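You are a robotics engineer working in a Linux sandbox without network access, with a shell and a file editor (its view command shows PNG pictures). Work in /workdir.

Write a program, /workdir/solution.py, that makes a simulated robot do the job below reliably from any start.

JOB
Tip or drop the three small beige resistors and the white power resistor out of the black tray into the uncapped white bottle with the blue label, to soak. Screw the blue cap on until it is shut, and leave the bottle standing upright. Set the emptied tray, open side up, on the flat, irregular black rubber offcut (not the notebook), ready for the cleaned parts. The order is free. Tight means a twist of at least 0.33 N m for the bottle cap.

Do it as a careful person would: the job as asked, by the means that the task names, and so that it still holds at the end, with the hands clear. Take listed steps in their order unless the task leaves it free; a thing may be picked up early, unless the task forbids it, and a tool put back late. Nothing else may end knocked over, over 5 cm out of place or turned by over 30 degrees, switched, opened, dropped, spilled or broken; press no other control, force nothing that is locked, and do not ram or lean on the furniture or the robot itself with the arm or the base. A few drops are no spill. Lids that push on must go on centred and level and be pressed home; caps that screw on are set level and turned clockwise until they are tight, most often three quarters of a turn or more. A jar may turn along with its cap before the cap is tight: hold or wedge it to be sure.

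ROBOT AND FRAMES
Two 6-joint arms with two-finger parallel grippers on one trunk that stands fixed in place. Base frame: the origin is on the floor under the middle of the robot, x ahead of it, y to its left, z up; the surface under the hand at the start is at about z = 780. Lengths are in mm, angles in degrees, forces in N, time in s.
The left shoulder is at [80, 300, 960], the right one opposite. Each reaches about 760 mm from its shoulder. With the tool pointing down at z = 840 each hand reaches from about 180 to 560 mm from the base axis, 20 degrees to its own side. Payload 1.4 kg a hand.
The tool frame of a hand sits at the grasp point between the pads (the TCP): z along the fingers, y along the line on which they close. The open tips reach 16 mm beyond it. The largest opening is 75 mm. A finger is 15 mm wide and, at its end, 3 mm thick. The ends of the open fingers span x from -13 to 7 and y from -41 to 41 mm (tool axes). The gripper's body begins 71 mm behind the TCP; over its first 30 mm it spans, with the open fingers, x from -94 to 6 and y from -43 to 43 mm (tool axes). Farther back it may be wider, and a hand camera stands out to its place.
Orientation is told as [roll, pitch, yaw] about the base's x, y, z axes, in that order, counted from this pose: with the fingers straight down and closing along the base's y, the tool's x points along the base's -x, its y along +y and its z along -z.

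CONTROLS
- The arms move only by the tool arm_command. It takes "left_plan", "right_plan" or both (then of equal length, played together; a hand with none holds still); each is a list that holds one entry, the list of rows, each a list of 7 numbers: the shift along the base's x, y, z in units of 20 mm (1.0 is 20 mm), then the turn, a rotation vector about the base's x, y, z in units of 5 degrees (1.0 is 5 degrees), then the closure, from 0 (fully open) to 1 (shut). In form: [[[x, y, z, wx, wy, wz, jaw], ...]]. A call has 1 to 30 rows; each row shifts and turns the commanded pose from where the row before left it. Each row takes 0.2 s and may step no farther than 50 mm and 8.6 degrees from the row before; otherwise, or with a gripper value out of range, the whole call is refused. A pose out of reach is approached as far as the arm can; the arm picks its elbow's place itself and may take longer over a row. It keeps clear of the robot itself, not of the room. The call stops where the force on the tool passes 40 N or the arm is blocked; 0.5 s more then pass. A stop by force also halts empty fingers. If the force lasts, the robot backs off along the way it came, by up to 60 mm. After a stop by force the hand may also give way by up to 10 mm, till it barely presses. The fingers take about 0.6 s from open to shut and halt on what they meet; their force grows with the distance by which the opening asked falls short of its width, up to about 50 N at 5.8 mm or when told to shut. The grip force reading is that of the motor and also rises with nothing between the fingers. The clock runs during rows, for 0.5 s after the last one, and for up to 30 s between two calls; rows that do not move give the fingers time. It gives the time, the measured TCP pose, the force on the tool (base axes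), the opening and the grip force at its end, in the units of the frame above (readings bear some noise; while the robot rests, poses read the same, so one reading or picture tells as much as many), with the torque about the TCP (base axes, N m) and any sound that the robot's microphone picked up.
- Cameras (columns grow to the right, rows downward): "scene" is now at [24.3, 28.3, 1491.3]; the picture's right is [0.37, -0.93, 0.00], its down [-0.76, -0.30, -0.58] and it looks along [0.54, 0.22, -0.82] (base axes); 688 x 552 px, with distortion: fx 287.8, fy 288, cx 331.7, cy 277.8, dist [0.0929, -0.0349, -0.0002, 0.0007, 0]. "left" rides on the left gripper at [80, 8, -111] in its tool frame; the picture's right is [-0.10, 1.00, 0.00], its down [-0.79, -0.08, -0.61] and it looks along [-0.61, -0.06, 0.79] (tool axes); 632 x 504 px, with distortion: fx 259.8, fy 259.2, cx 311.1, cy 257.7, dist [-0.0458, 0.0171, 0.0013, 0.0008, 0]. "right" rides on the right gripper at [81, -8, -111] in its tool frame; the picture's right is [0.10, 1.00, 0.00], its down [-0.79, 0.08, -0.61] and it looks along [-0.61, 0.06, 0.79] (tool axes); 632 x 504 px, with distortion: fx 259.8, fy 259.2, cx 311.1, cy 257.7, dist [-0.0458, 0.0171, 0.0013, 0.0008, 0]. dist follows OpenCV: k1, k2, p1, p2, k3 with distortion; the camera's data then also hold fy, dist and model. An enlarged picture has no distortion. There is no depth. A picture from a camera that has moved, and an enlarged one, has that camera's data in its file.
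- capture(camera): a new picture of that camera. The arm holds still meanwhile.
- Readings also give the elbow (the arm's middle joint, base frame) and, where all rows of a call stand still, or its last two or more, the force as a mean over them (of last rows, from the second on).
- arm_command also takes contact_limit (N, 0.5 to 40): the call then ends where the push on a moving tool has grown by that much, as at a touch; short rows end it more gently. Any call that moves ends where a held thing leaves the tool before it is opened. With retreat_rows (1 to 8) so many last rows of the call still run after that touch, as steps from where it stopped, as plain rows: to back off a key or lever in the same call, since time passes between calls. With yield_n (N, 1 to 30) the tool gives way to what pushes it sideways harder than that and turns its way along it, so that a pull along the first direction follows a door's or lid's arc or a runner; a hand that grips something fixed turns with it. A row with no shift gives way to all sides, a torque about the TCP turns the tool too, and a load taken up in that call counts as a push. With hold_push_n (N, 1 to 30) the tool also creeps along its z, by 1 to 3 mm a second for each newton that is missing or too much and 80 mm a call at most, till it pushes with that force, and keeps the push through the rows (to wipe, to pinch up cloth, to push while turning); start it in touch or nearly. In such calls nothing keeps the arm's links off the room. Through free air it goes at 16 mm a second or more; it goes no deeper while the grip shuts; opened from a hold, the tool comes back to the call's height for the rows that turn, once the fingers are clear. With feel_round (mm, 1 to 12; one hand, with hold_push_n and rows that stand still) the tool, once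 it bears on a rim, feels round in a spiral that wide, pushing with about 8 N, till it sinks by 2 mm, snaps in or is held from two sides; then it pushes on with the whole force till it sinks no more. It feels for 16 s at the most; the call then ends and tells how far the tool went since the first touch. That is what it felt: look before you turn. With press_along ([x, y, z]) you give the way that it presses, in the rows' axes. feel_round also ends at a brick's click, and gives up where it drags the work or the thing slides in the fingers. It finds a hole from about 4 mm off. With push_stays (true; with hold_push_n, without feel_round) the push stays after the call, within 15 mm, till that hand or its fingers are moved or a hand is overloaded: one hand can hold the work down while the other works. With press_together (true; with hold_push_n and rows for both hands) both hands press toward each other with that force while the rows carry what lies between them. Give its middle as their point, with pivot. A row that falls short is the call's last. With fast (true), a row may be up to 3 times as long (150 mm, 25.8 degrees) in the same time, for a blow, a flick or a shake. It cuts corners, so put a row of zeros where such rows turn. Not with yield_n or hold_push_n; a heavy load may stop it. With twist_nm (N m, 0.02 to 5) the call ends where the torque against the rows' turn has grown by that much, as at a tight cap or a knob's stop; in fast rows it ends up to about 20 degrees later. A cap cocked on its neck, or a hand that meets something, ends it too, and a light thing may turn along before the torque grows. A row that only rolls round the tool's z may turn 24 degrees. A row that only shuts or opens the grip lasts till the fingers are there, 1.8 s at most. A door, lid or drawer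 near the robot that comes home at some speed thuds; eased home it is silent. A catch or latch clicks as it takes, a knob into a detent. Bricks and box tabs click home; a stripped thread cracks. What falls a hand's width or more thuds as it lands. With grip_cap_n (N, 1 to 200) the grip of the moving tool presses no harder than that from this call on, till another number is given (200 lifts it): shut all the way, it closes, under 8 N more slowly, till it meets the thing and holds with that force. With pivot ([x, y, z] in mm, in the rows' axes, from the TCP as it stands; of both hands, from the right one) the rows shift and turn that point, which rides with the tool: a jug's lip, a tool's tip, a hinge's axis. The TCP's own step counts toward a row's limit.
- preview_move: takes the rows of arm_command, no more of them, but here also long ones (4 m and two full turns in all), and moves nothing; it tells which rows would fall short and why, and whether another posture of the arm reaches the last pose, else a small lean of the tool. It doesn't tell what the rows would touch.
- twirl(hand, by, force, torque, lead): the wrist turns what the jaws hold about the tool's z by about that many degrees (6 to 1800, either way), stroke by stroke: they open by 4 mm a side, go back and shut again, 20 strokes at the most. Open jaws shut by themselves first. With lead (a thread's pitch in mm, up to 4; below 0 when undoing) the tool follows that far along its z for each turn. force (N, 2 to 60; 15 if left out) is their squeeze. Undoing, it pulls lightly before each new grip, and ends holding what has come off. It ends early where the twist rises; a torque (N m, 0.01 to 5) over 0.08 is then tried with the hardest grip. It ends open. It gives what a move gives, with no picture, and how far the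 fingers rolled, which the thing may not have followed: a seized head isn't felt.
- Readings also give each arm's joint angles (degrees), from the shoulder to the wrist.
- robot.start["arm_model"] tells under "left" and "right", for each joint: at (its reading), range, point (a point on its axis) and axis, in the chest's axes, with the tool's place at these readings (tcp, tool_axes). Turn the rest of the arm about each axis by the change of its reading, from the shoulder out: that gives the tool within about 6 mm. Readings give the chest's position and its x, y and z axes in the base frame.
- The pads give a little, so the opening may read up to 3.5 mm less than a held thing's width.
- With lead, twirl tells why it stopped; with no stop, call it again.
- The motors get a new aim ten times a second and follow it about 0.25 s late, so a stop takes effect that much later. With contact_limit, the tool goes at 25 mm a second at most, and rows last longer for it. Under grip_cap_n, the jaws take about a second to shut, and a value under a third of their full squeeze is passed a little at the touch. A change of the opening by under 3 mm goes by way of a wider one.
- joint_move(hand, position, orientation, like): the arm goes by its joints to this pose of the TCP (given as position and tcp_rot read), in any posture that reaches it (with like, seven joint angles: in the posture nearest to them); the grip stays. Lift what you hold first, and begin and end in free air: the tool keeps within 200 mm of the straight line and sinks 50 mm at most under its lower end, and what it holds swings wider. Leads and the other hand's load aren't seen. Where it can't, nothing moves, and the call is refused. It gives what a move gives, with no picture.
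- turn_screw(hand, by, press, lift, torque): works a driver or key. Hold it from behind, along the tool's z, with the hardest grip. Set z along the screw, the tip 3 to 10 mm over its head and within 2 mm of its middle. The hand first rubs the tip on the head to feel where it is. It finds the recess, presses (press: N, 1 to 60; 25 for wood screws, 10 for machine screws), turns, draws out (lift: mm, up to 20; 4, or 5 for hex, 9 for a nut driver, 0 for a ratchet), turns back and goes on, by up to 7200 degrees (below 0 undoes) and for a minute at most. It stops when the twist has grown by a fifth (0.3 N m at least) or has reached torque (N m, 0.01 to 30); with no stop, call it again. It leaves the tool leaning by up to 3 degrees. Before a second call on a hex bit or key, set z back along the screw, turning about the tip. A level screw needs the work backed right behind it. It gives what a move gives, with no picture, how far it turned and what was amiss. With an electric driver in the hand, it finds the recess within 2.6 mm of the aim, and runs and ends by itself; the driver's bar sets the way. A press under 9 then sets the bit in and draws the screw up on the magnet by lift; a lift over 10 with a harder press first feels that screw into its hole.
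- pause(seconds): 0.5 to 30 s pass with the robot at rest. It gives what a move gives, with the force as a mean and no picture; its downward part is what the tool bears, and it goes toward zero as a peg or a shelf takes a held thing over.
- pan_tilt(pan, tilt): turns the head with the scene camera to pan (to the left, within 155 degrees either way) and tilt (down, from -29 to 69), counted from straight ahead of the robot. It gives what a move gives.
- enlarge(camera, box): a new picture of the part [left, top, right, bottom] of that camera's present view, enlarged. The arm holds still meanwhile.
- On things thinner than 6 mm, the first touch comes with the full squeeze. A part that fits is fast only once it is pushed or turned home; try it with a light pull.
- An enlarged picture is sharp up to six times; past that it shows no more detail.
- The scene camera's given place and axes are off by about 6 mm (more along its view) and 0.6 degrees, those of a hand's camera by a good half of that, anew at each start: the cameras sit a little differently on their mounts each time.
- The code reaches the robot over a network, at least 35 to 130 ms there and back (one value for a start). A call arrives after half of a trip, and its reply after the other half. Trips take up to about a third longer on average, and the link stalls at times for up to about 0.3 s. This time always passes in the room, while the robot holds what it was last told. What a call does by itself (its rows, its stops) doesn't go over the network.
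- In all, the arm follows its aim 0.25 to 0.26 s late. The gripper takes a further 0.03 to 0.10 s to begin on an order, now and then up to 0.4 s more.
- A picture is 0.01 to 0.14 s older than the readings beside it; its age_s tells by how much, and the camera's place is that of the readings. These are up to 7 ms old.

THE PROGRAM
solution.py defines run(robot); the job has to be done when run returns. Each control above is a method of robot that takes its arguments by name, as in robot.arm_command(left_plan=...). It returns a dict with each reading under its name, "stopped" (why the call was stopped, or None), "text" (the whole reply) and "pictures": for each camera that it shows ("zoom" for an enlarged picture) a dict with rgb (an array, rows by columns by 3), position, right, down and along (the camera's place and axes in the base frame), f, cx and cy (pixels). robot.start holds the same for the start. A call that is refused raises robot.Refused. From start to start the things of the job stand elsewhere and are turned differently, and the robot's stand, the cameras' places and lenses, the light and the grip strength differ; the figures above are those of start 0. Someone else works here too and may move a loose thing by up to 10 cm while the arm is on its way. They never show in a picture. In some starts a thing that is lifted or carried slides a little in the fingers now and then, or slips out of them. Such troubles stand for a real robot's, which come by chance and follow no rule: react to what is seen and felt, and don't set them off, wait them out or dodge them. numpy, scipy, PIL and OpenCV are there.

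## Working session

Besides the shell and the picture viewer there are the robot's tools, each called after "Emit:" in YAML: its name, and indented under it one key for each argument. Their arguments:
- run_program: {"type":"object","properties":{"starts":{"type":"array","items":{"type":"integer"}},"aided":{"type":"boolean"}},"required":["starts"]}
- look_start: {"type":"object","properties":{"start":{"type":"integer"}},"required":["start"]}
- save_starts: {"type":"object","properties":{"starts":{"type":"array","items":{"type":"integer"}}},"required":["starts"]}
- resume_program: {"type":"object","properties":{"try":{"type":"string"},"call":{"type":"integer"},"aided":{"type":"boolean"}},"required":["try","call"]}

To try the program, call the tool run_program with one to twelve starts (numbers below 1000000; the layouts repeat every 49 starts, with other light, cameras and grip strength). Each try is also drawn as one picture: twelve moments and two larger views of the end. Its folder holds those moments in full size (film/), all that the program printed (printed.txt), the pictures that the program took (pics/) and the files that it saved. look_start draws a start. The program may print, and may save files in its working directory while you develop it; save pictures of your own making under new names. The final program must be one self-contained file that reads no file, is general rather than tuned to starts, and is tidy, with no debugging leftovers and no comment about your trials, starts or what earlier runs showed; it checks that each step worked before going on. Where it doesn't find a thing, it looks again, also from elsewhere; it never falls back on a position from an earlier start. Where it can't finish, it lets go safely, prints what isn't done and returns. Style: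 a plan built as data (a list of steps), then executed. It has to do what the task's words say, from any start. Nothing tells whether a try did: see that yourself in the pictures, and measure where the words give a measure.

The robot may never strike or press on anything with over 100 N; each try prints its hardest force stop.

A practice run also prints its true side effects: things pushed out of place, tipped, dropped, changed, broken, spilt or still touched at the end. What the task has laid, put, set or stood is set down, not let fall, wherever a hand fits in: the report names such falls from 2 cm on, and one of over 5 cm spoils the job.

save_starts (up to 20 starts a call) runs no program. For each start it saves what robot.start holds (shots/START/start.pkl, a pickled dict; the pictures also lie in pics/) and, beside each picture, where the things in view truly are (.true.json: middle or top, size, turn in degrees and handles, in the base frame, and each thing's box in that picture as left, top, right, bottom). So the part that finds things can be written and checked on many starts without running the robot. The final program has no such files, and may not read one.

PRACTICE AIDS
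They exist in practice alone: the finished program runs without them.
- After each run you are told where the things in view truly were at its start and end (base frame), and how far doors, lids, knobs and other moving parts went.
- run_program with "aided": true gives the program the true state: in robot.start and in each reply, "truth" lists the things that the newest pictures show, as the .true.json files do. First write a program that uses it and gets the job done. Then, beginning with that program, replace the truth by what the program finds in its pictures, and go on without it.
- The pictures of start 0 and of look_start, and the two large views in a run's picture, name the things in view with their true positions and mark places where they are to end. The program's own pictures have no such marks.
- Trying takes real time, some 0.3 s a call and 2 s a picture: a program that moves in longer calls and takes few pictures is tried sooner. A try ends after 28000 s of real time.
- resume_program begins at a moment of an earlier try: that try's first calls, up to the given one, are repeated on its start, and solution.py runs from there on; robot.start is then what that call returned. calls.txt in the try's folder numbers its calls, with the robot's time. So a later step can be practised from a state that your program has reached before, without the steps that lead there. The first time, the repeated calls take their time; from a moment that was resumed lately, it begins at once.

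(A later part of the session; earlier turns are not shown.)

```bash
cd /workdir && cat src/40_arm.py src/50_cell.py
```

```text
# ---------------------------------------------------------------- the robot

FULL_OPENING = 75.0
TIP_Z = 16.0
PAD_MIDDLE = np.array([-2.5, 0.0, 11.0])
TIP_CORNER = np.array([5.2, 1.8, TIP_Z])  # a fingertip's foremost point in its camera; y counts from the pad
FINGER = np.array([[x, y, z] for z, xs, ys in [(16.6, (6, -10.5), (-0.3, 4.0)), (0, (8, -14), (-0.3, 9)),
                                               (-58, (9, -84), (-0.3, 31))] for x in xs for y in ys])
GRIPPER_BODY = np.array([[x, y, z] for x in (8, -96) for y in (-70, 70) for z in (-66, -101)])
FINGER_BALLS = np.array([[-3, 2, 9, 7], [-4, 3, -5, 10], [-8, 5, -22, 15], [-12, 12, -45, 20],
                         [-35, 8, -38, 16], [-62, 12, -60, 22], [-35, 12, -62, 22]], float)
HAND_BALLS = np.array([[-18, 25, -84, 27], [-18, -25, -84, 27], [-70, 25, -84, 27], [-70, -25, -84, 27],
                       [-48, 0, -120, 40], [-44, 0, -166, 42], [-90, 0, -166, 40],
                       [87, 0, -120, 19], [50, 0, -125, 14], [15, 0, -125, 14]], float)
FRICTION_LAG = np.array([0.17, 0.6, 0.33, 0.24, 0.18, 0.25])
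DROOP_LIMIT = np.array([1.0, 3.0, 3.0, 3.0, 1.5, 1.5])
JOINT_SCATTER, BLOCKED_STRAIN = 0.15, 2.5
JOINT_CHOICES = np.array(list(np.ndindex(*[2] * 6)))[1:]


def eased(count, ramp):
    """Shares of a way at which the rows end, slower at both ends."""
    pace = np.minimum(ramp, np.minimum(np.arange(1, count + 1), np.arange(count, 0, -1)))
    return np.cumsum(pace) / pace.sum()


def balls_at(hand, q, opening):
    """Balls that fill the fingers (first), the hand and the arm: centres for each posture, and radii."""
    links = links_at(hand, np.atleast_2d(q))
    finger = FINGER_BALLS + [0, opening / 2, 0, 0]
    balls = np.vstack([finger, finger * [1, -1, 1, 1], HAND_BALLS])
    on_hand = links.p[:, None] + balls[:, :3] @ links.R.transpose(0, 2, 1)
    on_arm = np.stack([links.pitch + share * (links.elbow - links.pitch) for share in np.linspace(0, 1, 5)], 1)
    return np.concatenate([on_hand, on_arm], 1), np.r_[balls[:, 3], [55.0] * 5]


def gap_to_arm(points, hand, pose, opening):
    centres, radii = balls_at(hand, joints_for(hand, pose), opening)
    return (np.linalg.norm(points[..., None, :] - centres[0], axis=-1) - radii).min(-1)


def gap_to_plate(points):
    return np.linalg.norm((abs(points - PLATE_MIDDLE) - PLATE_HALF).clip(0), axis=-1)


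def fingertip_in(view, tip):
    """The pixel of the dark finger's foremost point; the view and the tip are given in the tool's frame."""
    grey = blur(view.rgb.mean(-1), 0.8)
    middle = view.project(tip)
    near = cv2.circle(np.zeros(grey.shape, np.uint8), middle.astype(int).tolist(), 75, 1, -1) > 0
    finger, behind = np.percentile(grey[near], [2, 50])
    if behind < 1.6 * finger + 15:
        return None
    pixels = max(blobs(near & (grey < (finger + behind) / 2), 1), key=len)[:, ::-1]
    rays = view.rays(pixels)
    lead = view.focal[0] * np.arctan2(rays[:, 0], rays[:, 2])
    apex = pixels[lead > lead.max() - 2].mean(0)
    pointed = 120 < np.sum(lead > lead.max() - 20) < 650
    return apex if pointed and np.linalg.norm(apex - middle) < 62 else None


class Rig:
    """The robot with its latest readings and its head camera."""

    def __init__(self, robot):
        self.robot = robot
        self.state = dict(robot.start)
        self.lenses = {name: View(picture) for name, picture in robot.start.get("pictures", {}).items()}

    def call(self, control, **arguments):
        try:
            reply = getattr(self.robot, control)(**arguments)
        except self.robot.Refused as refusal:
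            raise Failed(f"{control} was refused: {refusal}") from refusal
        self.state.update(reply)
        return reply

    def wait(self, seconds):
        return self.call("pause", seconds=seconds)

    def capture(self, camera):
        self.lenses[camera] = View(self.call("capture", camera=camera)["pictures"][camera])
        return self.lenses[camera]

    def enlarge(self, camera, pixels):
        """An enlarged picture that takes in these pixels of the camera's view."""
        size = self.lenses[camera].size
        low, high = np.clip([pixels.min(0), pixels.max(0)], 0, size)
        half = size / 2 * np.clip(((high - low) / size).max(), 1 / 6, 0.8)
        middle = np.clip((low + high) / 2, half, size - half)
        box = [int(edge) for edge in np.r_[middle - half, middle + half]]
        return View(self.call("enlarge", camera=camera, box=box)["pictures"]["zoom"])


class Arm:
    """One arm, moved in true poses; `aim` is its commanded pose as the robot itself reckons it."""

    def __init__(self, rig, name):
        self.rig, self.name = rig, name
        self.errors = ArmErrors(name)
        self.aim, self.aim_known = self.reading(), True
        self.opening = min(self.width(), FULL_OPENING)
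        self.droop = np.zeros(6)
        self.mount = None
        self.load = self.gripped_as = self.taken_at = self.way_out = None

    def reads(self, what):
        return np.array(self.rig.state[f"{self.name}_{what}"], float)

    def reading(self):
        turned = Rotation.from_euler("xyz", self.reads("tcp_rot"), degrees=True).as_matrix()
        return Pose(self.reads("position"), turned @ TOOL_DOWN)

    def pose(self):
        return self.errors.true(self.reading())

    def posture(self):
        return joints_for(self.name, self.aim)

    def angles(self):
        return joints_for(self.name, self.reading())

    def width(self):
        return float(self.reads("gripper_width"))

    def slack(self, *poses):
        """The least angle that any joint has left at these poses."""
        return min(joint_slack(self.errors.joints(pose, rounds=0)) for pose in poses)

    def play(self, aims, in_touch=False, **options):
        """Runs through the aims; tells why the robot stopped early, or None. Free moves show how the joints droop."""
        closure, rows = float(np.clip(1 - self.opening / FULL_OPENING, 0, 1)), []
        before, late_aim = self.angles(), joints_for(self.name, [self.aim, *aims][-5:][0])
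        for aim in aims:
            row = self.aim.way_to(aim) / np.repeat([20, 5], 3)
            parts = int(max(np.linalg.norm(row[:3]) / 2.4, np.linalg.norm(row[3:]) / 1.68)) + 1
            rows += [[*(row / parts).tolist(), closure]] * parts
            self.aim = aim
        for first in range(0, len(rows), 30):
            reply = self.rig.call("arm_command", **{f"{self.name}_plan": [rows[first:first + 30]]}, **options)
            why = reply["stopped"] or ("it fell short" if "out of reach" in reply["text"] else None)
            if why:
                self.aim, self.aim_known = self.reading(), False
                return why
        sense = np.sign(self.posture() - late_aim)
        moved = ((self.angles() - before) * sense > 0.2) & (not in_touch)
        if moved.any() and not self.aim_known:
            self.aim = pose_at(self.name, self.angles() + self.droop + moved * sense * FRICTION_LAG)
            self.aim_known = True
        droop = np.clip(self.posture() - self.angles() - sense * FRICTION_LAG, -DROOP_LIMIT, DROOP_LIMIT)
        self.droop += 0.6 * (droop - self.droop) * moved
        return None

    def must_play(self, aims, **options):
        why = self.play(aims, **options)
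        if why:
            raise Failed(f"the {self.name} hand was stopped: {why}")

    def aims_for(self, poses):
        """Aims that take the tool through true poses: each moving joint is led by its lag."""
        aim, at, aims = self.posture(), self.angles(), []
        for q in map(self.errors.joints, poses):
            moving = abs(q - at) > 0.15
            aim, at = np.where(moving, q + self.droop + np.sign(q - at) * FRICTION_LAG, aim), np.where(moving, q, at)
            aims.append(pose_at(self.name, aim))
        return aims

    def go(self, pose, step=12.0, **options):
        """Moves in a straight line and slows down at its end."""
        start = self.pose()
        way = start.way_to(pose)
        count = int(max(np.linalg.norm(way[:3]), 3 * np.linalg.norm(way[3:])) / step) + 3
        if self.slack(pose) < 1.5:
            raise Failed(f"the {self.name} arm does not reach {pose.p.round()}")
        self.must_play(self.aims_for([start.part_way(pose, share) for share in eased(count, 3)]), **options)
        note("   go", self.pose().way_to(pose))

    def sweep(self, postures, step=36.0):
        """Moves through joint postures, easing in and out."""
        corners = [self.posture(), *postures]
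        q = np.vstack([np.linspace(a, b, 40) for a, b in zip(corners, corners[1:])])
        links = links_at(self.name, q)
        rows = np.max([np.linalg.norm(np.diff(links.p, axis=0), axis=1) / step,
                       np.linalg.norm(turn_between(links.R[:-1], links.R[1:]), axis=1) / 7.5,
                       abs(np.diff(q, axis=0)).max(1) / 8.0], 0)
        along = np.r_[0, np.cumsum(rows + 1e-9)]
        marks = eased(int(along[-1]) + 5, 5) * along[-1]
        self.must_play([pose_at(self.name, at) for at in np.array([np.interp(marks, along, j) for j in q.T]).T])

    def lift_off(self, height):
        """Raises the hand; an arm that is folded against the robot's body has to reach out first."""
        try:
            self.go(self.pose().raised(height))
        except Failed:
            out = toward(bearing(self.aim.p - arm_base(self.name)))
            self.must_play([self.aim.moved(far * out + high * UP) for far, high in [(25, 0), (55, 10), (80, 30)]])
            self.go(self.pose().raised(height))

    def settle(self, pose, across, height):
        """Trims the tool onto a pose. Every joint that moves adds scatter, so it moves only those that pay."""
        weights = 1 / np.array([across, across, height, 1.2, 1.2, 1.2])
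        for good_enough in np.linspace(1.2, 2.4, 6):
            q, way = self.angles(), self.pose().way_to(pose) * weights
            strain = self.posture() - self.droop - q
            note("   settle", way / weights)
            if np.linalg.norm(way) < good_enough or abs(strain).max() > BLOCKED_STRAIN:
                return
            levers = weights * [pose_at(self.name, q).way_to(pose_at(self.name, q + one)) for one in np.eye(6)]
            trims = np.array([np.linalg.pinv((levers * moving[:, None]).T) @ way * moving for moving in JOINT_CHOICES])
            left = ((trims @ levers - way) ** 2).sum(1) + JOINT_CHOICES @ ((JOINT_SCATTER * levers) ** 2).sum(1)
            trim = trims[left.argmin()]
            sense = np.sign(trim)
            slack = (0.8 * FRICTION_LAG - sense * strain).clip(0, 2 * FRICTION_LAG)
            self.must_play([pose_at(self.name, self.posture() + 0.9 * trim + sense * slack)])

    def jaws(self, opening, **options):
        self.opening = opening
        self.play([self.aim], in_touch=True, **options)

    def withdraw(self):
        """Lets go and leaves the place of work the way it came."""
        if self.way_out:
            opening, shift = self.way_out
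            self.jaws(opening)
            self.load = None
            self.must_play(self.aims_for([self.pose().moved(share * shift) for share in eased(8, 4)]))
            self.way_out = None

    def seen(self, view):
        """A picture of this hand's camera, put at its true pose and with the gripper marked."""
        on_tool = view.placed(self.mount)
        finger = FINGER + [0, self.width() / 2, 0]
        for part in (finger, finger * [1, -1, 1], GRIPPER_BODY):
            on_tool.cover(part)
        return on_tool.placed(self.pose() @ self.mount)

    def close_up(self, points):
        lens = self.rig.lenses[self.name].placed(self.pose() @ self.mount)
        return self.seen(self.rig.enlarge(self.name, lens.project(points)))

    def gauge(self, shape, guess, doubt):
        """Where a thing stands as seen from this hand, whatever the errors of the arm."""
        self.rig.wait(0.8)
        view = self.close_up(surroundings(shape, guess, 5 + doubt))
        if self.load:
            view.cover(surroundings(self.load.shape, self.load_pose(), 1.5))
        fit = best_fit(view, shape, guess, [doubt] * 3 + [0.7, 0.7, 0 if shape.is_round else 3])
        note("   gauge", shape.name, guess.way_to(fit.pose), fit.support)
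        keep(shape.name, view, fit=fit.pose, support=fit.support)
        if fit.support < shape.least_support:
            raise Failed(f"the {self.name} camera does not see the {shape.name} where it was")
        return fit.pose

    def load_pose(self):
        return self.pose() @ self.load.pose

    def check_load(self):
        """Looks how the held thing now sits in the fingers; tells whether it was seen there."""
        shape, held = self.load
        view = self.close_up(surroundings(shape, self.load_pose(), 12)).placed(self.mount)
        if isinstance(shape, Resistor):
            fit = best_fit(view, shape, self.gripped_as, [2.5, 0.5, 2, 0.5, 5, 0.5], PAD_MIDDLE)
            if fit.support < 0.7:
                slid = best_fit(view, shape, self.gripped_as, [7, 0.5, 2, 0.5, 12, 0.5], PAD_MIDDLE)
                if slid.support > max(fit.support + 0.12, shape.least_support):
                    fit, self.gripped_as = slid, slid.pose
        else:
            fit = best_fit(view, shape, held, [4, 0.7, 4, 0.7, 8, 0.7], PAD_MIDDLE)
        note("   in hand", self.width(), fit.pose.p, held.way_to(fit.pose), fit.support)
        keep("held", view, fit=fit.pose, support=fit.support, shape=shape.name, anchor=self.gripped_as)
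        if fit.support > shape.least_support:
            self.load = Thing(shape, fit.pose)
        return fit.support > shape.least_support

    def find_fingertips(self, stated):
        """The camera's mount that puts both fingertips where it sees them, or None against a dark background."""
        tips = (TIP_CORNER + [0, self.width() / 2, 0]) * [[1, -1, 1], [1, 1, 1]]
        lens = self.rig.lenses[self.name].placed(stated)
        view = self.rig.enlarge(self.name, lens.project(tips * [1, 1.5, 1])).placed(stated)
        keep("tips", view, hand=self.name, width=self.width())
        found = [fingertip_in(view, tip) for tip in tips]
        if any(pixel is None for pixel in found):
            return None

        def mount(u):
            return stated.moved(6.0 * u[:3], 0.35 * u[3:])

        def misfit(u):
            return np.r_[(view.placed(mount(u)).project(tips) - found).ravel() / 0.5, u]

        fit = least_squares(misfit, np.zeros(6))
        note("tips", self.name, fit.x, fit.cost)
        return mount(fit.x) if fit.cost < 12 else None
# ---------------------------------------------------------------- looking and getting about

HEAD = dict(pan=-10, tilt=60)
TILES = [(200, -500), (200, 500), *product((430, 660), (-330, 0, 330))]
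TILES_BEHIND_ARMS = [(150, -640), (150, 640)]  # what the arms hide once they are parked
SOFT_RIM = 0.11  # the support that the tray loses from close by, where its rounded rim shows no sharp inner edge
WORK_MIDDLE = np.array([450.0, 0.0, BENCH_Z])
TUCKED = np.array([0.0, 0.0, 85.0, 60.0, 90.0, 0.0])
PARKED = np.array([-95.0, -10.0, 90.0, 40.0, 90.0, 0.0])
FACING_WALL = np.array([0.0, -10.0, 90.0, 30.0, 90.0, 0.0])


def swung(posture, swing):
    return np.r_[swing, posture[1:]]


class Cell:
    """The robot at its bench: what it knows of the things there, and how it sees and moves among them."""

    def __init__(self, robot):
        self.rig = Rig(robot)
        self.arms = {name: Arm(self.rig, name) for name in SIDE}
        self.bench = None
        self.head_error = 0.0
        self.shapes = {"tray": TRAY, "bottle": BOTTLE, "cap": CAP, "offcut": OFFCUT}
        self.places = {}
        self.bottle_home = None
        self.loose, self.soaking = [], 0
        self.cap_seated, self.cap_twist = False, 0.0
        self.setbacks = 0

    def choose(self, choices):
        """The best of the choices, which each begin with their merit; after setbacks, others get their turn."""
        luck = np.random.default_rng(self.setbacks).normal(size=len(choices)) * min(1.5 * self.setbacks, 5)
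        return choices[np.argmax([choice[0] for choice in choices] + luck)][1:]

    def other(self, arm):
        return self.arms["left" if arm.name == "right" else "right"]

    def nearest_arms(self, point):
        return sorted(self.arms.values(), key=lambda arm: apart(arm_base(arm.name), point))

    def clearance(self, arm, postures):
        """The room that the arm has left at each posture: to the low things, the bottle and the robot itself."""
        centres, radii = balls_at(arm.name, postures, arm.width())
        other = self.other(arm)
        gaps = [centres[..., 2] - BENCH_Z - TRAY_HEIGHT - 15, gap_to_plate(centres),
                gap_to_arm(centres, other.name, other.pose(), other.width())]
        if "bottle" in self.places:
            gaps.append(BOTTLE.gap(self.places["bottle"].local(centres)))
        return (np.min(gaps, 0) - radii).min(1)

    def route(self, arm, goal):
        """Postures that lead to the goal with room to spare; tries ever wider detours."""
        start, draw = arm.posture(), np.random.default_rng(1)
        best, least = None, np.inf
        for k in range(250):
            size = min(k / 60, 1.5)
            detours = size * (draw.normal(size=(2, 6)) * [8, 12, 12, 15, 5, 10] + [0, -16, 0, 8, 0, 0])
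            corners = [start, start + detours[0], goal + detours[1], goal]
            q = np.vstack([np.linspace(a, b, n) for a, b, n in zip(corners, corners[1:], (10, 40, 10))])
            if k and min(map(joint_slack, corners[1:3])) < 3:
                continue
            q += arm.errors.joint_errors(q, arm.errors.values)
            room = self.clearance(arm, q)
            gone = np.r_[0, np.cumsum(np.linalg.norm(np.diff(links_at(arm.name, q).p, axis=0), axis=1))]
            wanted = np.minimum(35, np.minimum(room[0] + 0.2 * gone, room[-1] + 0.2 * (gone[-1] - gone)) - 3)
            if (wanted - room).max() < least:
                best, least = corners[1:], (wanted - room).max()
            if least <= 0:
                break
        note("   route", arm.name, k, least, goal)
        if least > 12:
            raise Failed(f"the {arm.name} arm has no free way to where it is needed")
        return best

    def travel(self, arm, pose, step=36.0):
        goal = arm.errors.joints(pose)
        if joint_slack(goal) < 0.5:
            raise Failed(f"the {arm.name} arm does not reach {pose.p.round()}")
        arm.sweep(self.route(arm, goal), step)

    @staticmethod
    def is_parked(arm):
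        return abs(arm.posture() - PARKED).max() <= 5

    def park(self, arm):
        if not self.is_parked(arm):
            arm.sweep([*self.route(arm, swung(TUCKED, arm.posture()[0])), PARKED])

    def park_both(self):
        for arm in self.arms.values():
            self.park(arm)

    def wide_view(self, camera):
        """A camera's whole view at its true pose; a hand's camera also teaches the arm its errors."""
        if camera == "scene":
            view = self.rig.capture(camera)
            return keep("scene", view.placed(view.pose.raised(-self.head_error)))
        arm = self.arms[camera]
        self.rig.wait(0.8)
        view = arm.seen(self.rig.capture(camera))
        fixed = self.bench.fix(view, 25, [[0, 0, 0]]) if arm.errors.samples else None
        fixed = fixed or self.bench.fix(view, 65, [swing * UP for swing in (0, 3.5, -3.5, 7, -7)])
        if fixed:
            note("   fix", camera, arm.pose().way_to(fixed.pose @ arm.mount.inverse()))
            arm.errors.learn(arm.reading(), fixed.pose @ arm.mount.inverse())
        else: note("   NO FIX")  #DEV
        return keep("wide", fixed or view, tool=arm.pose(), reading=arm.reading(), hand=camera, fixed=bool(fixed))

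    def close_view(self, camera, points):
        if camera != "scene":
            return self.arms[camera].close_up(points)
        lens = self.rig.lenses[camera]
        view = self.rig.enlarge(camera, lens.placed(lens.pose.raised(-self.head_error)).project(points))
        return view.placed(view.pose.raised(-self.head_error))

    def last_place(self, name):
        return self.places.get(name, self.places.get("bottle", Pose(WORK_MIDDLE)))

    def standing(self, margin):
        """The corners of each known thing that stands up from the bench."""
        return [surroundings(self.shapes[name], pose, margin) for name, pose in self.places.items() if name != "offcut"]

    def touches_offcut(self, shape, pose):
        offcut, foot = self.places.get("offcut"), self.bench.patch(pose.at(shape.corners))
        return bool(offcut) and (foot & self.bench.patch(offcut.at(OFFCUT.corners))).any()

    def examine(self, camera, shape, guess, doubt, free_height=0.5):
        """Takes a close look and fits a thing that rests within about `doubt` mm of the guess."""
        view, tilt = self.close_view(camera, surroundings(shape, guess, 8 + doubt)), 0.4
        if shape is OFFCUT:
            view.covered |= ~self.bench.read(self.bench.top, view.on_level(np.indices(view.size).T, BENCH_Z))
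            for corners in self.standing(4):
                view.cover(corners)
        elif shape.name == "bottle":
            free_height = 10.0 if camera == "scene" else 1.5
        elif self.touches_offcut(shape, guess):
            free_height, tilt = 3.0, 2.0
        spread = [doubt, doubt, free_height, tilt, tilt, 0 if shape.is_round else 5]
        pose, support = best_fit(view, shape, guess, spread)
        note("   examine", camera, shape.name, guess.way_to(pose), support)
        keep(shape.name, view, fit=pose, support=support, camera=camera)
        if shape.name == "bottle" and camera == "scene":
            pose = Pose(view.on_level(view.project(pose.at(100 * UP)), BENCH_Z + 100) - 100 * UP)
        return Fit(pose, support)

    def guesses_in(self, view, name, camera):
        guesses = guesses_for(self.shapes[name], view, self.bench, from_hand=camera != "scene")
        if self.shapes[name].is_round or name in self.places:
            guesses.sort(key=lambda each: apart(each.p, self.last_place(name).p))
        return guesses[:5]

    def guesses(self, camera, name):
        """Where a thing may be in a camera's present view; closer looks follow only when they are needed."""
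        view, last = self.wide_view(camera), self.places.get(name)
        guesses = self.guesses_in(view, name, camera)
        if last:
            guesses.insert(sum(apart(guess.p, last.p) < 60 for guess in guesses), last)
        yield from guesses
        if name == "tray" and "offcut" in self.places:
            middle = np.r_[self.places["offcut"].p[:2], BENCH_Z + OFFCUT_HEIGHT]
            yield from frame_guesses(view, middle, TRAY_HALF - 1.2, TRAY_HEIGHT, 2.0, 125)
        if self.shapes[name].is_round and camera == "scene":
            yield from self.guesses_in(self.close_view(camera, self.last_place(name).p + ring(280, 0)), name, camera)

    def spot(self, camera, name, free_height=1.0):
        """Seeks a thing in all of a camera's present view, and notes its place."""
        shape = self.shapes[name]
        best = Fit(None, shape.least_support)
        for guess in self.guesses(camera, name):
            best = max(best, self.examine(camera, shape, guess, 12, free_height), key=lambda fit: fit.support)
            if best.support > shape.least_support + 0.1:
                break
        if best.pose:
            self.places[name] = best.pose
        return best.pose

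    def lookouts(self, arm, target):
        """High poses from which a hand's camera sees the target and the bench around it."""
        base = arm_base(arm.name)
        heading = np.clip(bearing(target - base), -45, 45)
        return [Pose(base + radius * toward(heading + aside) + 40 * UP, tool(heading + turned, lean))
                for radius, aside, turned, lean in [(390, 0, 0, 15), (430, -18, 25, 25), (430, 18, -25, 25)]]

    def vantage_points(self, arm, target):
        """The lookouts, with poses right over the target and over the bench that the head can't see behind the arm."""
        base, aside = arm_base(arm.name), 72 * SIDE[arm.name]
        above = Pose([*target[:2], BENCH_Z + 200], tool(bearing(target - base), 10))
        poses = [above] * bool(arm.slack(above) > 8 and apart(target, base) > 200) + self.lookouts(arm, target)
        corner = Pose(base + 250 * toward(aside) + 20 * UP, tool(aside))
        if self.bench.read(self.bench.blind, corner.p):
            poses.insert(0 if behind_arms(target) else len(poses), corner)
        return poses

    def search(self, look, target):
        """Looks from the head, then from both hands over and around the target, till `look` gives something."""
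        self.park_both()
        found = look("scene")
        for arm in self.nearest_arms(target):
            for lookout in self.vantage_points(arm, target):
                if not found:
                    self.travel(arm, lookout)
                    found = look(arm.name)
            self.park(arm)
        return found

    def find(self, name):
        pose = self.search(partial(self.spot, name=name), self.last_place(name).p)
        if pose is None:
            raise Failed(f"the {name} is not to be seen")
        note("found", name, pose)
        return pose

    def look_at(self, arm, shape, guess, doubt):
        self.wide_view(arm.name)
        pose, support = self.examine(arm.name, shape, guess, doubt)
        if support < shape.least_support - SOFT_RIM * (shape is TRAY):
            raise Failed(f"the {shape.name} is no longer seen where it was")
        return pose

    def clear_the_view(self):
        for arm in self.arms.values():
            if not self.is_parked(arm):
                arm.lift_off(95)
                arm.sweep([swung(TUCKED, arm.posture()[0]), PARKED])

    def bench_tiles(self, middles):
        return [keep("map", self.close_view("scene", [*at, BENCH_Z] + rounded_box(140, 185, 0, 1))) for at in middles]

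    def map_bench(self):
        """Maps the bench; the known size of the tray or the offcut tells how far the head camera's height is off."""
        self.rig.call("pan_tilt", **HEAD)
        self.rig.wait(0.8)
        self.wide_view("scene")
        tiles = self.bench_tiles(TILES_BEHIND_ARMS)
        self.clear_the_view()
        tiles += self.bench_tiles(TILES)
        self.bench = Bench(tiles)
        gauge = self.spot("scene", "tray", free_height=20) or self.spot("scene", "offcut", free_height=20)
        if gauge:
            error = gauge.p[2] - BENCH_Z
            self.head_error += error
            self.places = {name: pose.raised(-error) for name, pose in self.places.items()}
            self.bench = Bench([tile.placed(tile.pose.raised(-error)) for tile in tiles])
        self.spot("scene", "bottle")

    def calibrate(self, name):
        """Finds where the hand's camera sits against its fingers, and a first measure of the arm's errors."""
        arm, mounts = self.arms[name], []
        for swing in (-45, -20, 0, 20, -70, -95):
            arm.sweep([swung(FACING_WALL, swing)])
            self.rig.wait(0.8)
            mount = arm.find_fingertips(arm.reading().inverse() @ self.rig.capture(name).pose)
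            if mount and any(np.linalg.norm(mount.local(TIP_CORNER) - each.local(TIP_CORNER)) < 0.8 for each in mounts):
                arm.mount = mount
                break
            mounts += [mount] if mount else []
        else:
            raise Failed(f"the {name} camera does not make out its fingertips")
        target = min([each.p for each in self.places.values()] or [WORK_MIDDLE], key=lambda p: apart(p, arm_base(name)))
        for lookout in self.lookouts(arm, target):
            self.travel(arm, lookout)
            self.wide_view(name)
        self.park(arm)
        if not arm.errors.samples:
            raise Failed(f"the {name} camera does not recognise the bench")
```

```bash
cd /workdir && cat > mont.py <<'EOF'
import sys,cv2,numpy as np,glob
out,cols,run=sys.argv[1],int(sys.argv[2]),sys.argv[3]
ims=[]
for n in sys.argv[4:]:
    f=glob.glob(f'runs/{run}/pics/{int(n):03d}_*.png')[0]
    im=cv2.resize(cv2.imread(f),(475,380)); cv2.putText(im,f.split('/')[-1],(5,15),0,.5,(0,255,0),1); ims.append(im)
ims+=[ims[0]*0]*(-len(ims)%cols)
cv2.imwrite(out,np.vstack([np.hstack(ims[i:i+cols]) for i in range(0,len(ims),cols)]))
EOF
python mont.py /tmp/a.png 4 037_start537 489 494 498 505 512 527 532 538 545 576 611 620; python mont.py /tmp/b.png 4 037_start537 665 669 670 674 675 684 687 688 695 696 701 706
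```

```text
(no output)
```

View /tmp/a.png

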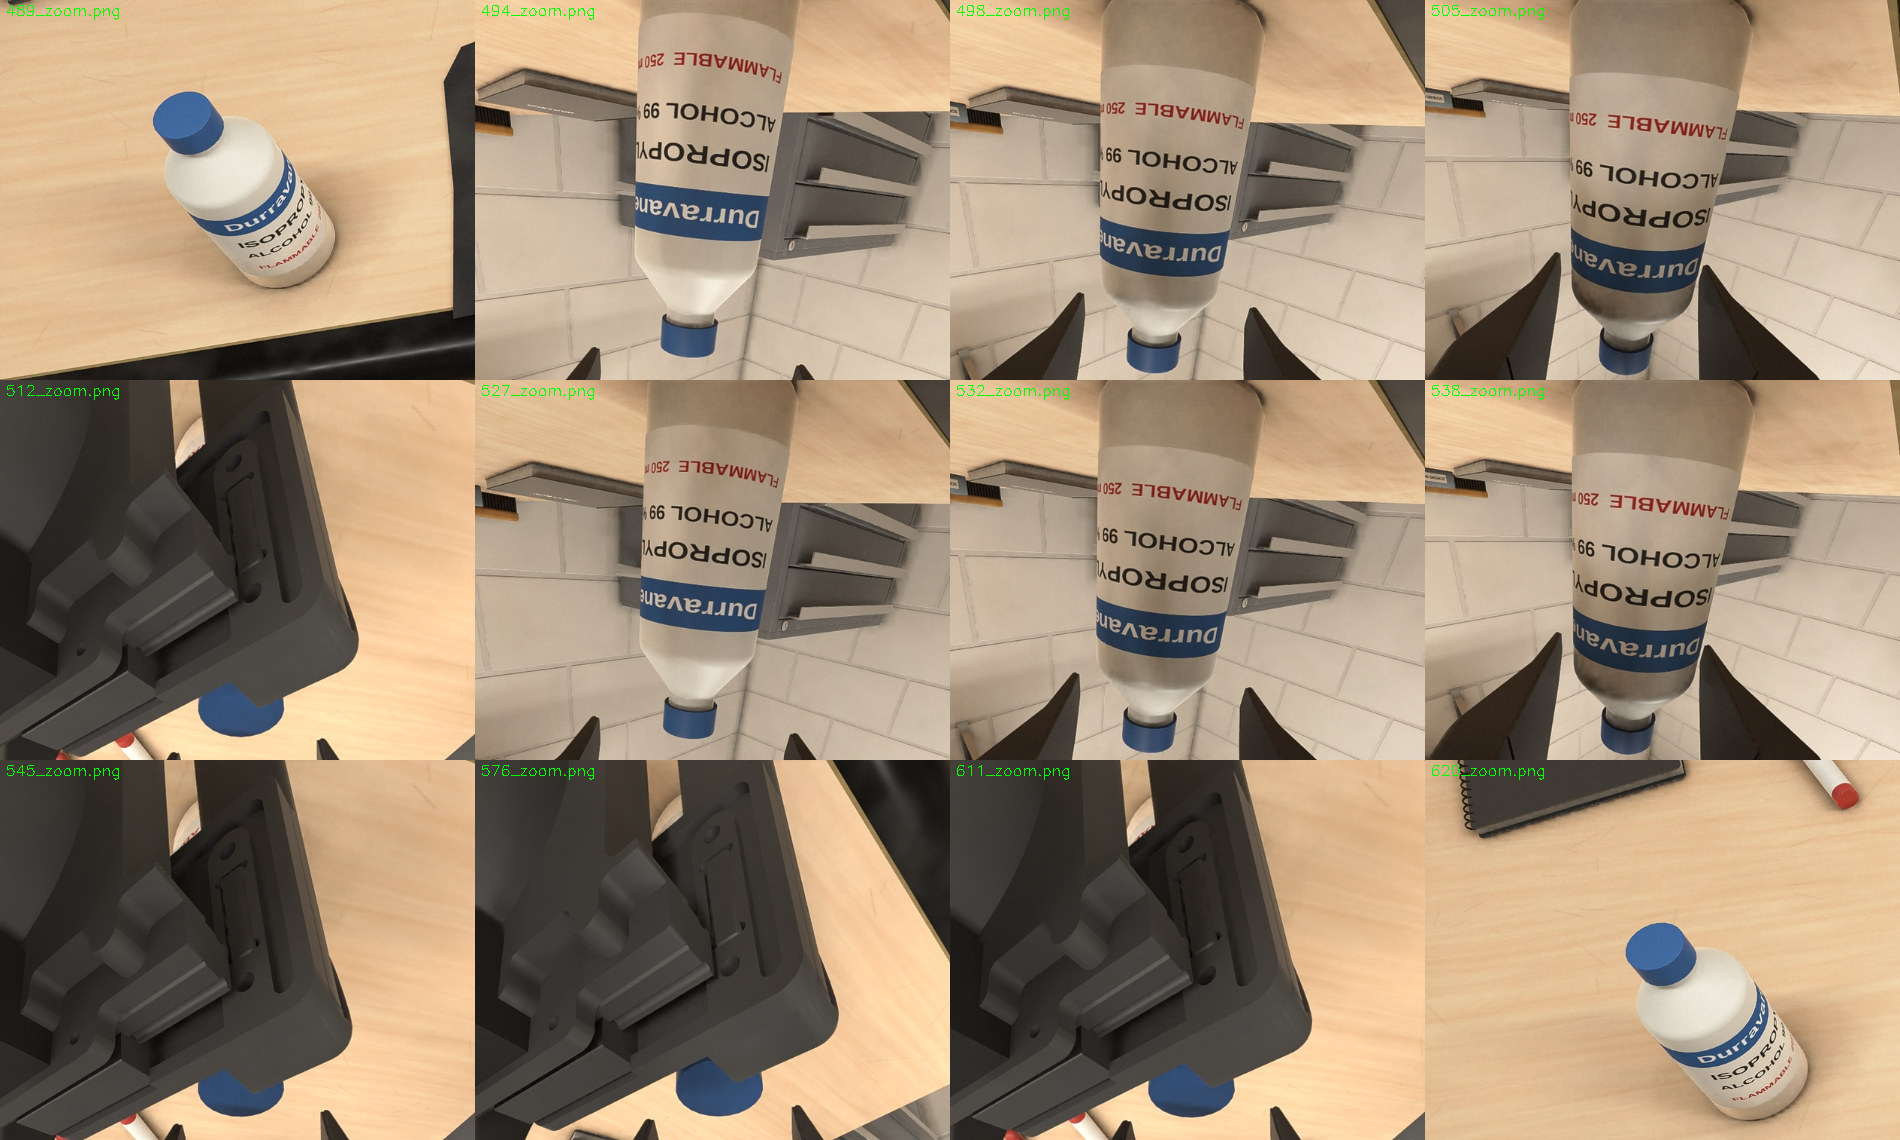

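View /tmp/b.png

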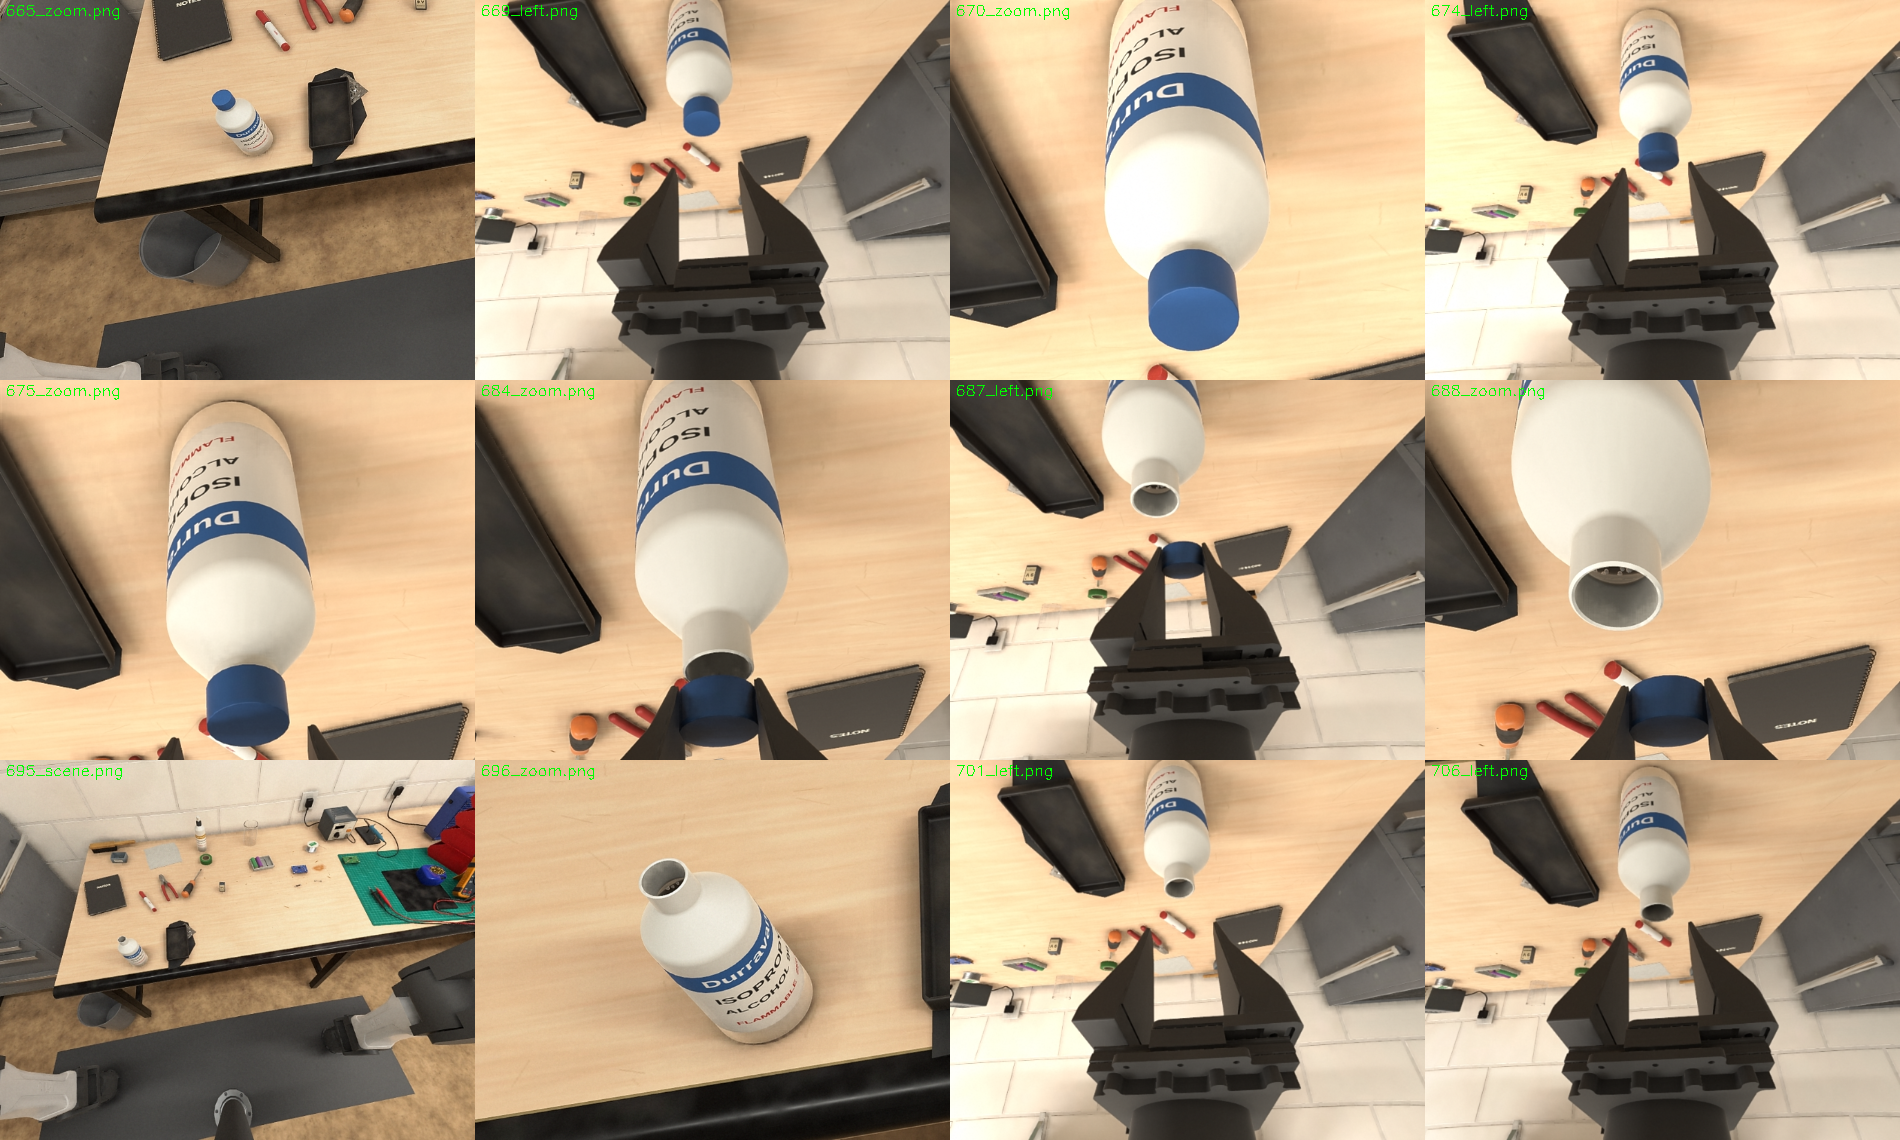

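```bash
cd /workdir && cat src/55_handling.py src/90_plan.py
```

```text
# ---------------------------------------------------------------- taking, carrying and setting down

Hold = namedtuple("Hold", "grips width opening depth squeeze lift")
HEADINGS = np.arange(0, 360, 15)


def pinch(point, heading, lean, depth):
    """The tool's pose with its pads centred on a point and their lowest corner this deep below it."""
    R = tool(heading, lean)
    along = TIP_Z + (depth + (TIP_CORNER[0] - PAD_MIDDLE[0]) * R[2, 0]) / R[2, 2]
    return Pose(point - R @ [PAD_MIDDLE[0], 0, along], R)


def round_grips(height, leans, depth):
    return [pinch(height * UP, heading, lean, depth) for heading in HEADINGS for lean in leans]


def wall_grips():
    x, y = TRAY_HALF - TRAY_WALL / 2
    walls = [([along, side * y], 0) for along in (-48, -24, 0, 24, 48) for side in (-1, 1)]
    walls += [([-x, 0], 90), ([x, 0], 90)]
    return [pinch([*at, TRAY_FLOOR + 7], heading + flip, lean, 5.0)
            for at, heading in walls for flip in (0, 180) for lean in (0, 15, 28, 40)]


def resistor_grips(kind, off_middle, leans, tilts):
    """Grips across a lying resistor, leaning along it and tilted to its sides."""
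    depth = kind.side / 2 - 2
    return [Pose([0, 0, abs(tilt) / 12], about(0, tilt)) @ pinch(off_middle * toward(heading), heading, lean, depth)
            for heading, lean, tilt in product((0, 180), leans, tilts)]


def feeding_grips(kind):
    """Steep grips that leave enough of a resistor sticking out, on the camera's side, to go into the bottle."""
    return resistor_grips(kind, max(18.5 - kind.body / 2, 0.5), (0, 7, 14), (0, -7, 7, -14, 14))


def resistor_hold(kind):
    return Hold(resistor_grips(kind, 0, (0, 20, 35), (0, -12, 12, -25, 25)), kind.side, kind.side + 11, 8, 40, 18)


def squared(held):
    """A resistor's pose in the tool's frame once its sides lie flat on the pads."""
    across = held.R[:, 1] * np.sign(held.R[1, 1])
    return Pose(held.p * [1, 0, 1], turn(np.degrees(np.cross(across, [0, 1, 0]))) @ held.R)


HOLDS = {
    TRAY: Hold(wall_grips(), TRAY_WALL, 17, 11, 200, 16),
    CAP: Hold(round_grips(CAP_HEIGHT / 2, (0, 10, 20, 30, 40), 5.3), 2 * CAP_RADIUS, 46, 14, 40, 18),
    BOTTLE: Hold(round_grips(Bottle.HEIGHT - 7, (15, 30, 45, 55), 8.5), 2 * Bottle.NECK, 44, 17, 40, 14),
    CAPPED_BOTTLE: Hold(round_grips(Bottle.HEIGHT - 4, (15, 30, 45, 55), 9.0), 2 * CAP_RADIUS, 46, 18, 40, 14),
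    SMALL_RESISTOR: resistor_hold(SMALL_RESISTOR),
    POWER_RESISTOR: resistor_hold(POWER_RESISTOR),
}


def ease(arm, poses, opening, bottle):
    """The lesser of the joints' slack (degrees) and the arm's room (mm) at these poses and over them."""
    poses = [pose.raised(height) for pose in poses for height in (0, 45)]
    slack = arm.slack(*poses)
    if slack < 0:
        return slack
    centres, radii = balls_at(arm.name, [joints_for(arm.name, pose) for pose in poses], opening)
    gaps = np.minimum(gap_to_plate(centres), BOTTLE.gap(bottle.local(centres)) if bottle else np.inf)
    return min(slack, (gaps - radii).min())


def fingertips(grip, opening):
    return grip.at([[x, side * (opening / 2 + y), 12] for x in (-10, -2, 6) for y in (-4, 4) for side in (-1, 1)])


def finger_room(grip, opening, resistors):
    """How far the open fingertips stay from these resistors."""
    tips = fingertips(grip, opening)
    gaps = [np.linalg.norm((abs(pose.local(tips)[:, :2]) - [kind.length / 2, kind.side / 2]).clip(0), axis=1).min()
            for kind, pose in resistors]
    return min(gaps, default=np.inf)


def clears_plate(thing, goal):
    """Whether a thing carried straight to the goal gets no farther under the robot's plate than at either end."""
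    rim = silhouette(thing.shape.corners, 1e4 * UP, 10, ANY).points
    way = np.array([thing.pose.part_way(goal, share).at(rim) for share in np.linspace(0, 1, 21)])
    under = (PLATE_HALF + 5 - abs(way - PLATE_MIDDLE))[..., :2].min(-1).clip(0).sum(-1)
    return under.max() <= max(under[0], under[-1]) + 5


def lean_of(pose):
    return angle_between(pose.R[:, 2], -UP)


def come_down(cell, arm, thing, grip):
    """Looks from close above and brings the open fingers down beside a thing; gives its pose as seen."""
    (shape, pose), depth = thing, HOLDS[thing.shape].depth
    for _ in range(3):
        arm.go((pose @ grip).raised(depth + 6))
        arm.settle((pose @ grip).raised(depth + 6), 1.5, 2.0)
        pose = cell.look_at(arm, shape, pose, 4)
        arm.settle((pose @ grip).raised(depth + 6), 1.0, 2.0)
        arm.go((pose @ grip).raised(1.0), step=5)
        if arm.pose().p[2] - (pose @ grip).p[2] < depth - 3:
            arm.settle(pose @ grip, 1.0, 0.8)
        if np.linalg.norm(arm.pose().p - (pose @ grip).p) < 3:
            return pose
        note("AGAIN", arm.pose().way_to(pose @ grip))
    raise Failed(f"the fingers did not get down beside the {shape.name}")


def take(cell, arm, thing, grip):
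    """Shuts the fingers on a thing, which centres and squares it; `grip` is the tool's pose on the thing."""
    (shape, pose), hold = thing, HOLDS[thing.shape]
    open_hand(cell, arm, hold.opening)
    cell.travel(arm, (pose @ grip).raised(hold.depth + 35))
    pose = cell.look_at(arm, shape, pose, 10)
    arm.way_out = hold.opening, 40 * UP
    pose = come_down(cell, arm, Thing(shape, pose), grip)
    arm.jaws(0, grip_cap_n=hold.squeeze)
    cell.rig.wait(0.5)
    note("gripped", shape.name, arm.width(), arm.reads("grip_force"), arm.pose().way_to(pose @ grip))
    if not is_holding(arm, shape):
        raise Failed(f"the fingers shut to {arm.width():.1f} mm instead of holding the {shape.name}")
    held = arm.pose().inverse() @ pose
    held.p[1] = grip.inverse().p[1]
    arm.gripped_as = squared(held) if isinstance(shape, Resistor) else held
    arm.load, arm.taken_at = Thing(shape, arm.gripped_as), arm.pose()


def is_holding(arm, shape):
    width = HOLDS[shape].width
    return max(width - 3.5, 0.4) < arm.width() < width + 3


def lower_and_release(arm, pose):
    arm.go(pose.raised(4), step=6)
    arm.settle(pose.raised(4), 2.0, 1.5)
    arm.go(pose.raised(-0.5), step=3, in_touch=True)
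    arm.withdraw()


def put_back(cell, arm):
    """Sets a held thing down: on the spot if it is carried low, else where it was taken."""
    pose, origin = arm.pose(), arm.taken_at
    if pose.p[2] - origin.p[2] < 25:
        origin = pose.raised(origin.p[2] - pose.p[2])
    else:
        arm.go(pose.raised(20))
        cell.travel(arm, origin.raised(35), step=25)
    lower_and_release(arm, origin)


def empty_hand(cell, arm):
    if arm.load and is_holding(arm, arm.load.shape):
        put_back(cell, arm)
    arm.withdraw()


def open_hand(cell, arm, opening):
    empty_hand(cell, arm)
    arm.jaws(opening)


def carry(cell, thing, goals, resistors=()):
    """Takes a thing, carries it low and straight to the handiest of the goals, and sets it down."""
    (shape, pose), hold = thing, HOLDS[thing.shape]
    bottle = None if shape.name == "bottle" else cell.places.get("bottle")
    goals, choices = [goal for goal in goals if clears_plate(thing, goal)], []
    for arm, grip in product(cell.arms.values(), hold.grips):
        if arm.slack(pose @ grip) > 5 and finger_room(pose @ grip, hold.opening, resistors) > 6:
            for goal in goals:
                way = [pose.part_way(goal, share) @ grip for share in np.linspace(0, 1, 5)]
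                margin = ease(arm, way, hold.opening, bottle)
                sag = (0.08 + 0.1 * len(resistors)) * np.linalg.norm(grip.p[:2])
                effort = 0.15 * lean_of(grip) + sag + 0.01 * abs(pose.way_to(goal)[5])
                choices += [(min(margin, 20) - effort, arm, grip, goal)] * bool(margin > 5)
    if not choices:
        return False
    arm, grip, goal = cell.choose(choices)
    note("CARRY", shape.name, arm.name, grip, goal)
    take(cell, arm, thing, grip)
    lifted = arm.pose().raised(hold.lift)
    arm.go(lifted, step=5)
    arm.settle(lifted, 4.0, 2.0); tnote(shape.name)
    arm.check_load()
    start, end = arm.load_pose(), goal.raised(hold.lift)
    way = start.way_to(end)
    shares = eased(int(max(np.linalg.norm(way[:3]) / 12, abs(way[5]) / 5)) + 5, 4)
    arm.must_play(arm.aims_for([start.part_way(end, share) @ arm.load.pose.inverse() for share in shares]))
    cell.wide_view(arm.name)
    arm.check_load()
    arm.settle(end @ arm.load.pose.inverse(), 2.0, 2.0)
    tnote(shape.name)
    lower_and_release(arm, goal @ arm.load.pose.inverse())
    tnote(shape.name, "bag")
    if shape.name in cell.places:
        cell.places[shape.name] = goal
    return True


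def free_spots(cell, thing):
    """Poses on bare wood, nearest first, to which a thing can be carried low and straight."""
    shape, pose = thing
    view = keep("ground", cell.close_view("scene", pose.p + rounded_box(330, 330, 0, 1)))
    bare = morph(Bench([view]).wood, cv2.MORPH_CLOSE, 3) | cell.bench.behind(view, surroundings(shape, pose, 14))
    bare &= cell.bench.top
    if shape.name == "bottle":
        bare |= cell.bench.patch(cell.bottle_home.at(ring(Bottle.RADIUS + 22, 0)))
    for name in cell.places.keys() - {shape.name}:
        bare &= ~cell.bench.patch(cell.places[name].at(cell.shapes[name].corners))
    room = cv2.distanceTransform(bare.astype(np.uint8), cv2.DIST_L2, 3)
    rim = silhouette(shape.corners, 1e4 * UP, 10, ANY).points
    foot = np.vstack([rim * share for share in (1, 0.7, 0.3)])

    def crowding(place, margin):
        return np.mean(cell.bench.read(room, place.at(foot)) < margin)

    shifts = level_grid([-300, -300], [51, 51], 0, 12).reshape(-1, 3)
    moves = product(shifts, [0] if shape.is_round else range(-90, 91, 30))
    for shift, yaw in sorted(moves, key=lambda move: np.linalg.norm(move[0]) + 0.6 * abs(move[1])):
        goal = Pose(pose.p + shift, about(2, pose.yaw + yaw))
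        if crowding(goal, 12) == 0 and clears_plate(thing, goal):
            on_the_way = max(crowding(pose.part_way(goal, share), 5) for share in np.linspace(0, 1, 10))
            if isinstance(shape, Resistor) or on_the_way <= crowding(pose, 5):
                yield goal


def relocate(cell, thing, suits, resistors=()):
    """Carries a thing to the nearest free spot that suits."""
    goals = islice(filter(suits, free_spots(cell, thing)), 40)
    if not any(carry(cell, thing, [goal], resistors) for goal in goals):
        raise NoPlace(f"there is no better place within reach for the {thing.shape.name}")


def line_up(arm, bottle, target, tolerance, load_in_view=True):
    """Looks and trims till the held thing is where `target` puts it over the bottle; gives the bottle as last seen."""
    arm.go(target(bottle), step=7)
    arm.settle(target(bottle), 2.5, 2.5)
    for _ in range(7):
        bottle = arm.gauge(BOTTLE, bottle, 5)
        if load_in_view and not arm.check_load():
            raise Failed(f"the {arm.load.shape.name} is not seen between the fingers")
        off = arm.pose().way_to(target(bottle))
        note("   off", off); compare(arm, bottle)
        if np.linalg.norm(off[:2]) < tolerance and abs(off[2]) < 3:
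            return bottle
        arm.settle(target(bottle), 0.6, 1.5)
    raise Failed(f"the {arm.load.shape.name} does not come to rest over the bottle's mouth")


# ---------------------------------------------------------------- the plan

Step = namedtuple("Step", "aim act is_done tries needs steps_back", defaults=[None, 0])


def survey(cell):
    if cell.bench is None:
        cell.map_bench()
    for name, arm in cell.arms.items():
        if not arm.errors.samples:
            cell.calibrate(name)
    for name in cell.shapes:
        cell.find(name)


def is_surveyed(cell):
    return cell.places.keys() == cell.shapes.keys()


PLAN = [
    Step("find the things and calibrate the hands", survey, is_surveyed, tries=3),
    Step("drop the resistors into the bottle", soak_next_resistor, resistors_are_soaking, tries=18, needs=is_surveyed),
    Step("lay the cap on the bottle", lay_cap_on, cap_is_on, tries=5, needs=resistors_are_soaking),
    Step("screw the cap tight", tighten_cap, cap_is_tight, tries=4, needs=cap_is_on, steps_back=1),
    Step("set the tray on the offcut", set_tray_on_offcut, tray_is_on_offcut, tries=6, needs=resistors_are_soaking),
    Step("leave the bottle upright where it stood", bring_bottle_back, bottle_is_back, tries=4, needs=is_surveyed),
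]
TROUBLES = (Failed, ValueError, cv2.error)  # the latter two come from pictures that show nothing of use


def make_safe(cell):
    """Sets down what the hands hold and draws them back, the upper hand first."""
    for arm in sorted(cell.arms.values(), key=lambda each: -each.pose().p[2]):
        for _ in range(3):
            try:
                empty_hand(cell, arm)
                cell.park(arm)
                break
            except TROUBLES as why:
                print(f"While drawing back: {why}.")
                note("SAFE", why)


def report(cell, given_up):
    undone = [step.aim for step in given_up]
    if cell.soaking < RESISTOR_COUNT:
        undone.append(f"only {cell.soaking} of the {RESISTOR_COUNT} resistors were seen to go into the bottle")
    if undone:
        print("Not done: " + "; ".join(undone) + ".")
    else:
        print(f"Done. Both hands felt a twist of at least {cell.cap_twist:.2f} N m on the cap.")


def run(robot):
    """Checks and acts in turn till a step is seen to be done; one that is given up takes those along that need it."""
    cell, tries_left, given_up, at = Cell(robot), [step.tries for step in PLAN], [], 0
    while at < len(PLAN):
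        step, steps_back = PLAN[at], 0
        if tries_left[at] < 0 or any(step.needs is each.is_done for each in given_up):
            given_up.append(step)
            at += 1
            continue
        try:
            if step.is_done(cell):
                at += 1
                continue
            if tries_left[at]:
                note("ACT", step.aim)
                step.act(cell)
                cell.setbacks = 0
        except TROUBLES as why:
            print(f"Trying to {step.aim}: {why}.")
            note("FAILED", why)
            make_safe(cell)
            cell.setbacks += 1
            steps_back = step.steps_back
        tries_left[at] -= 1
        at -= steps_back
    report(cell, given_up)
```

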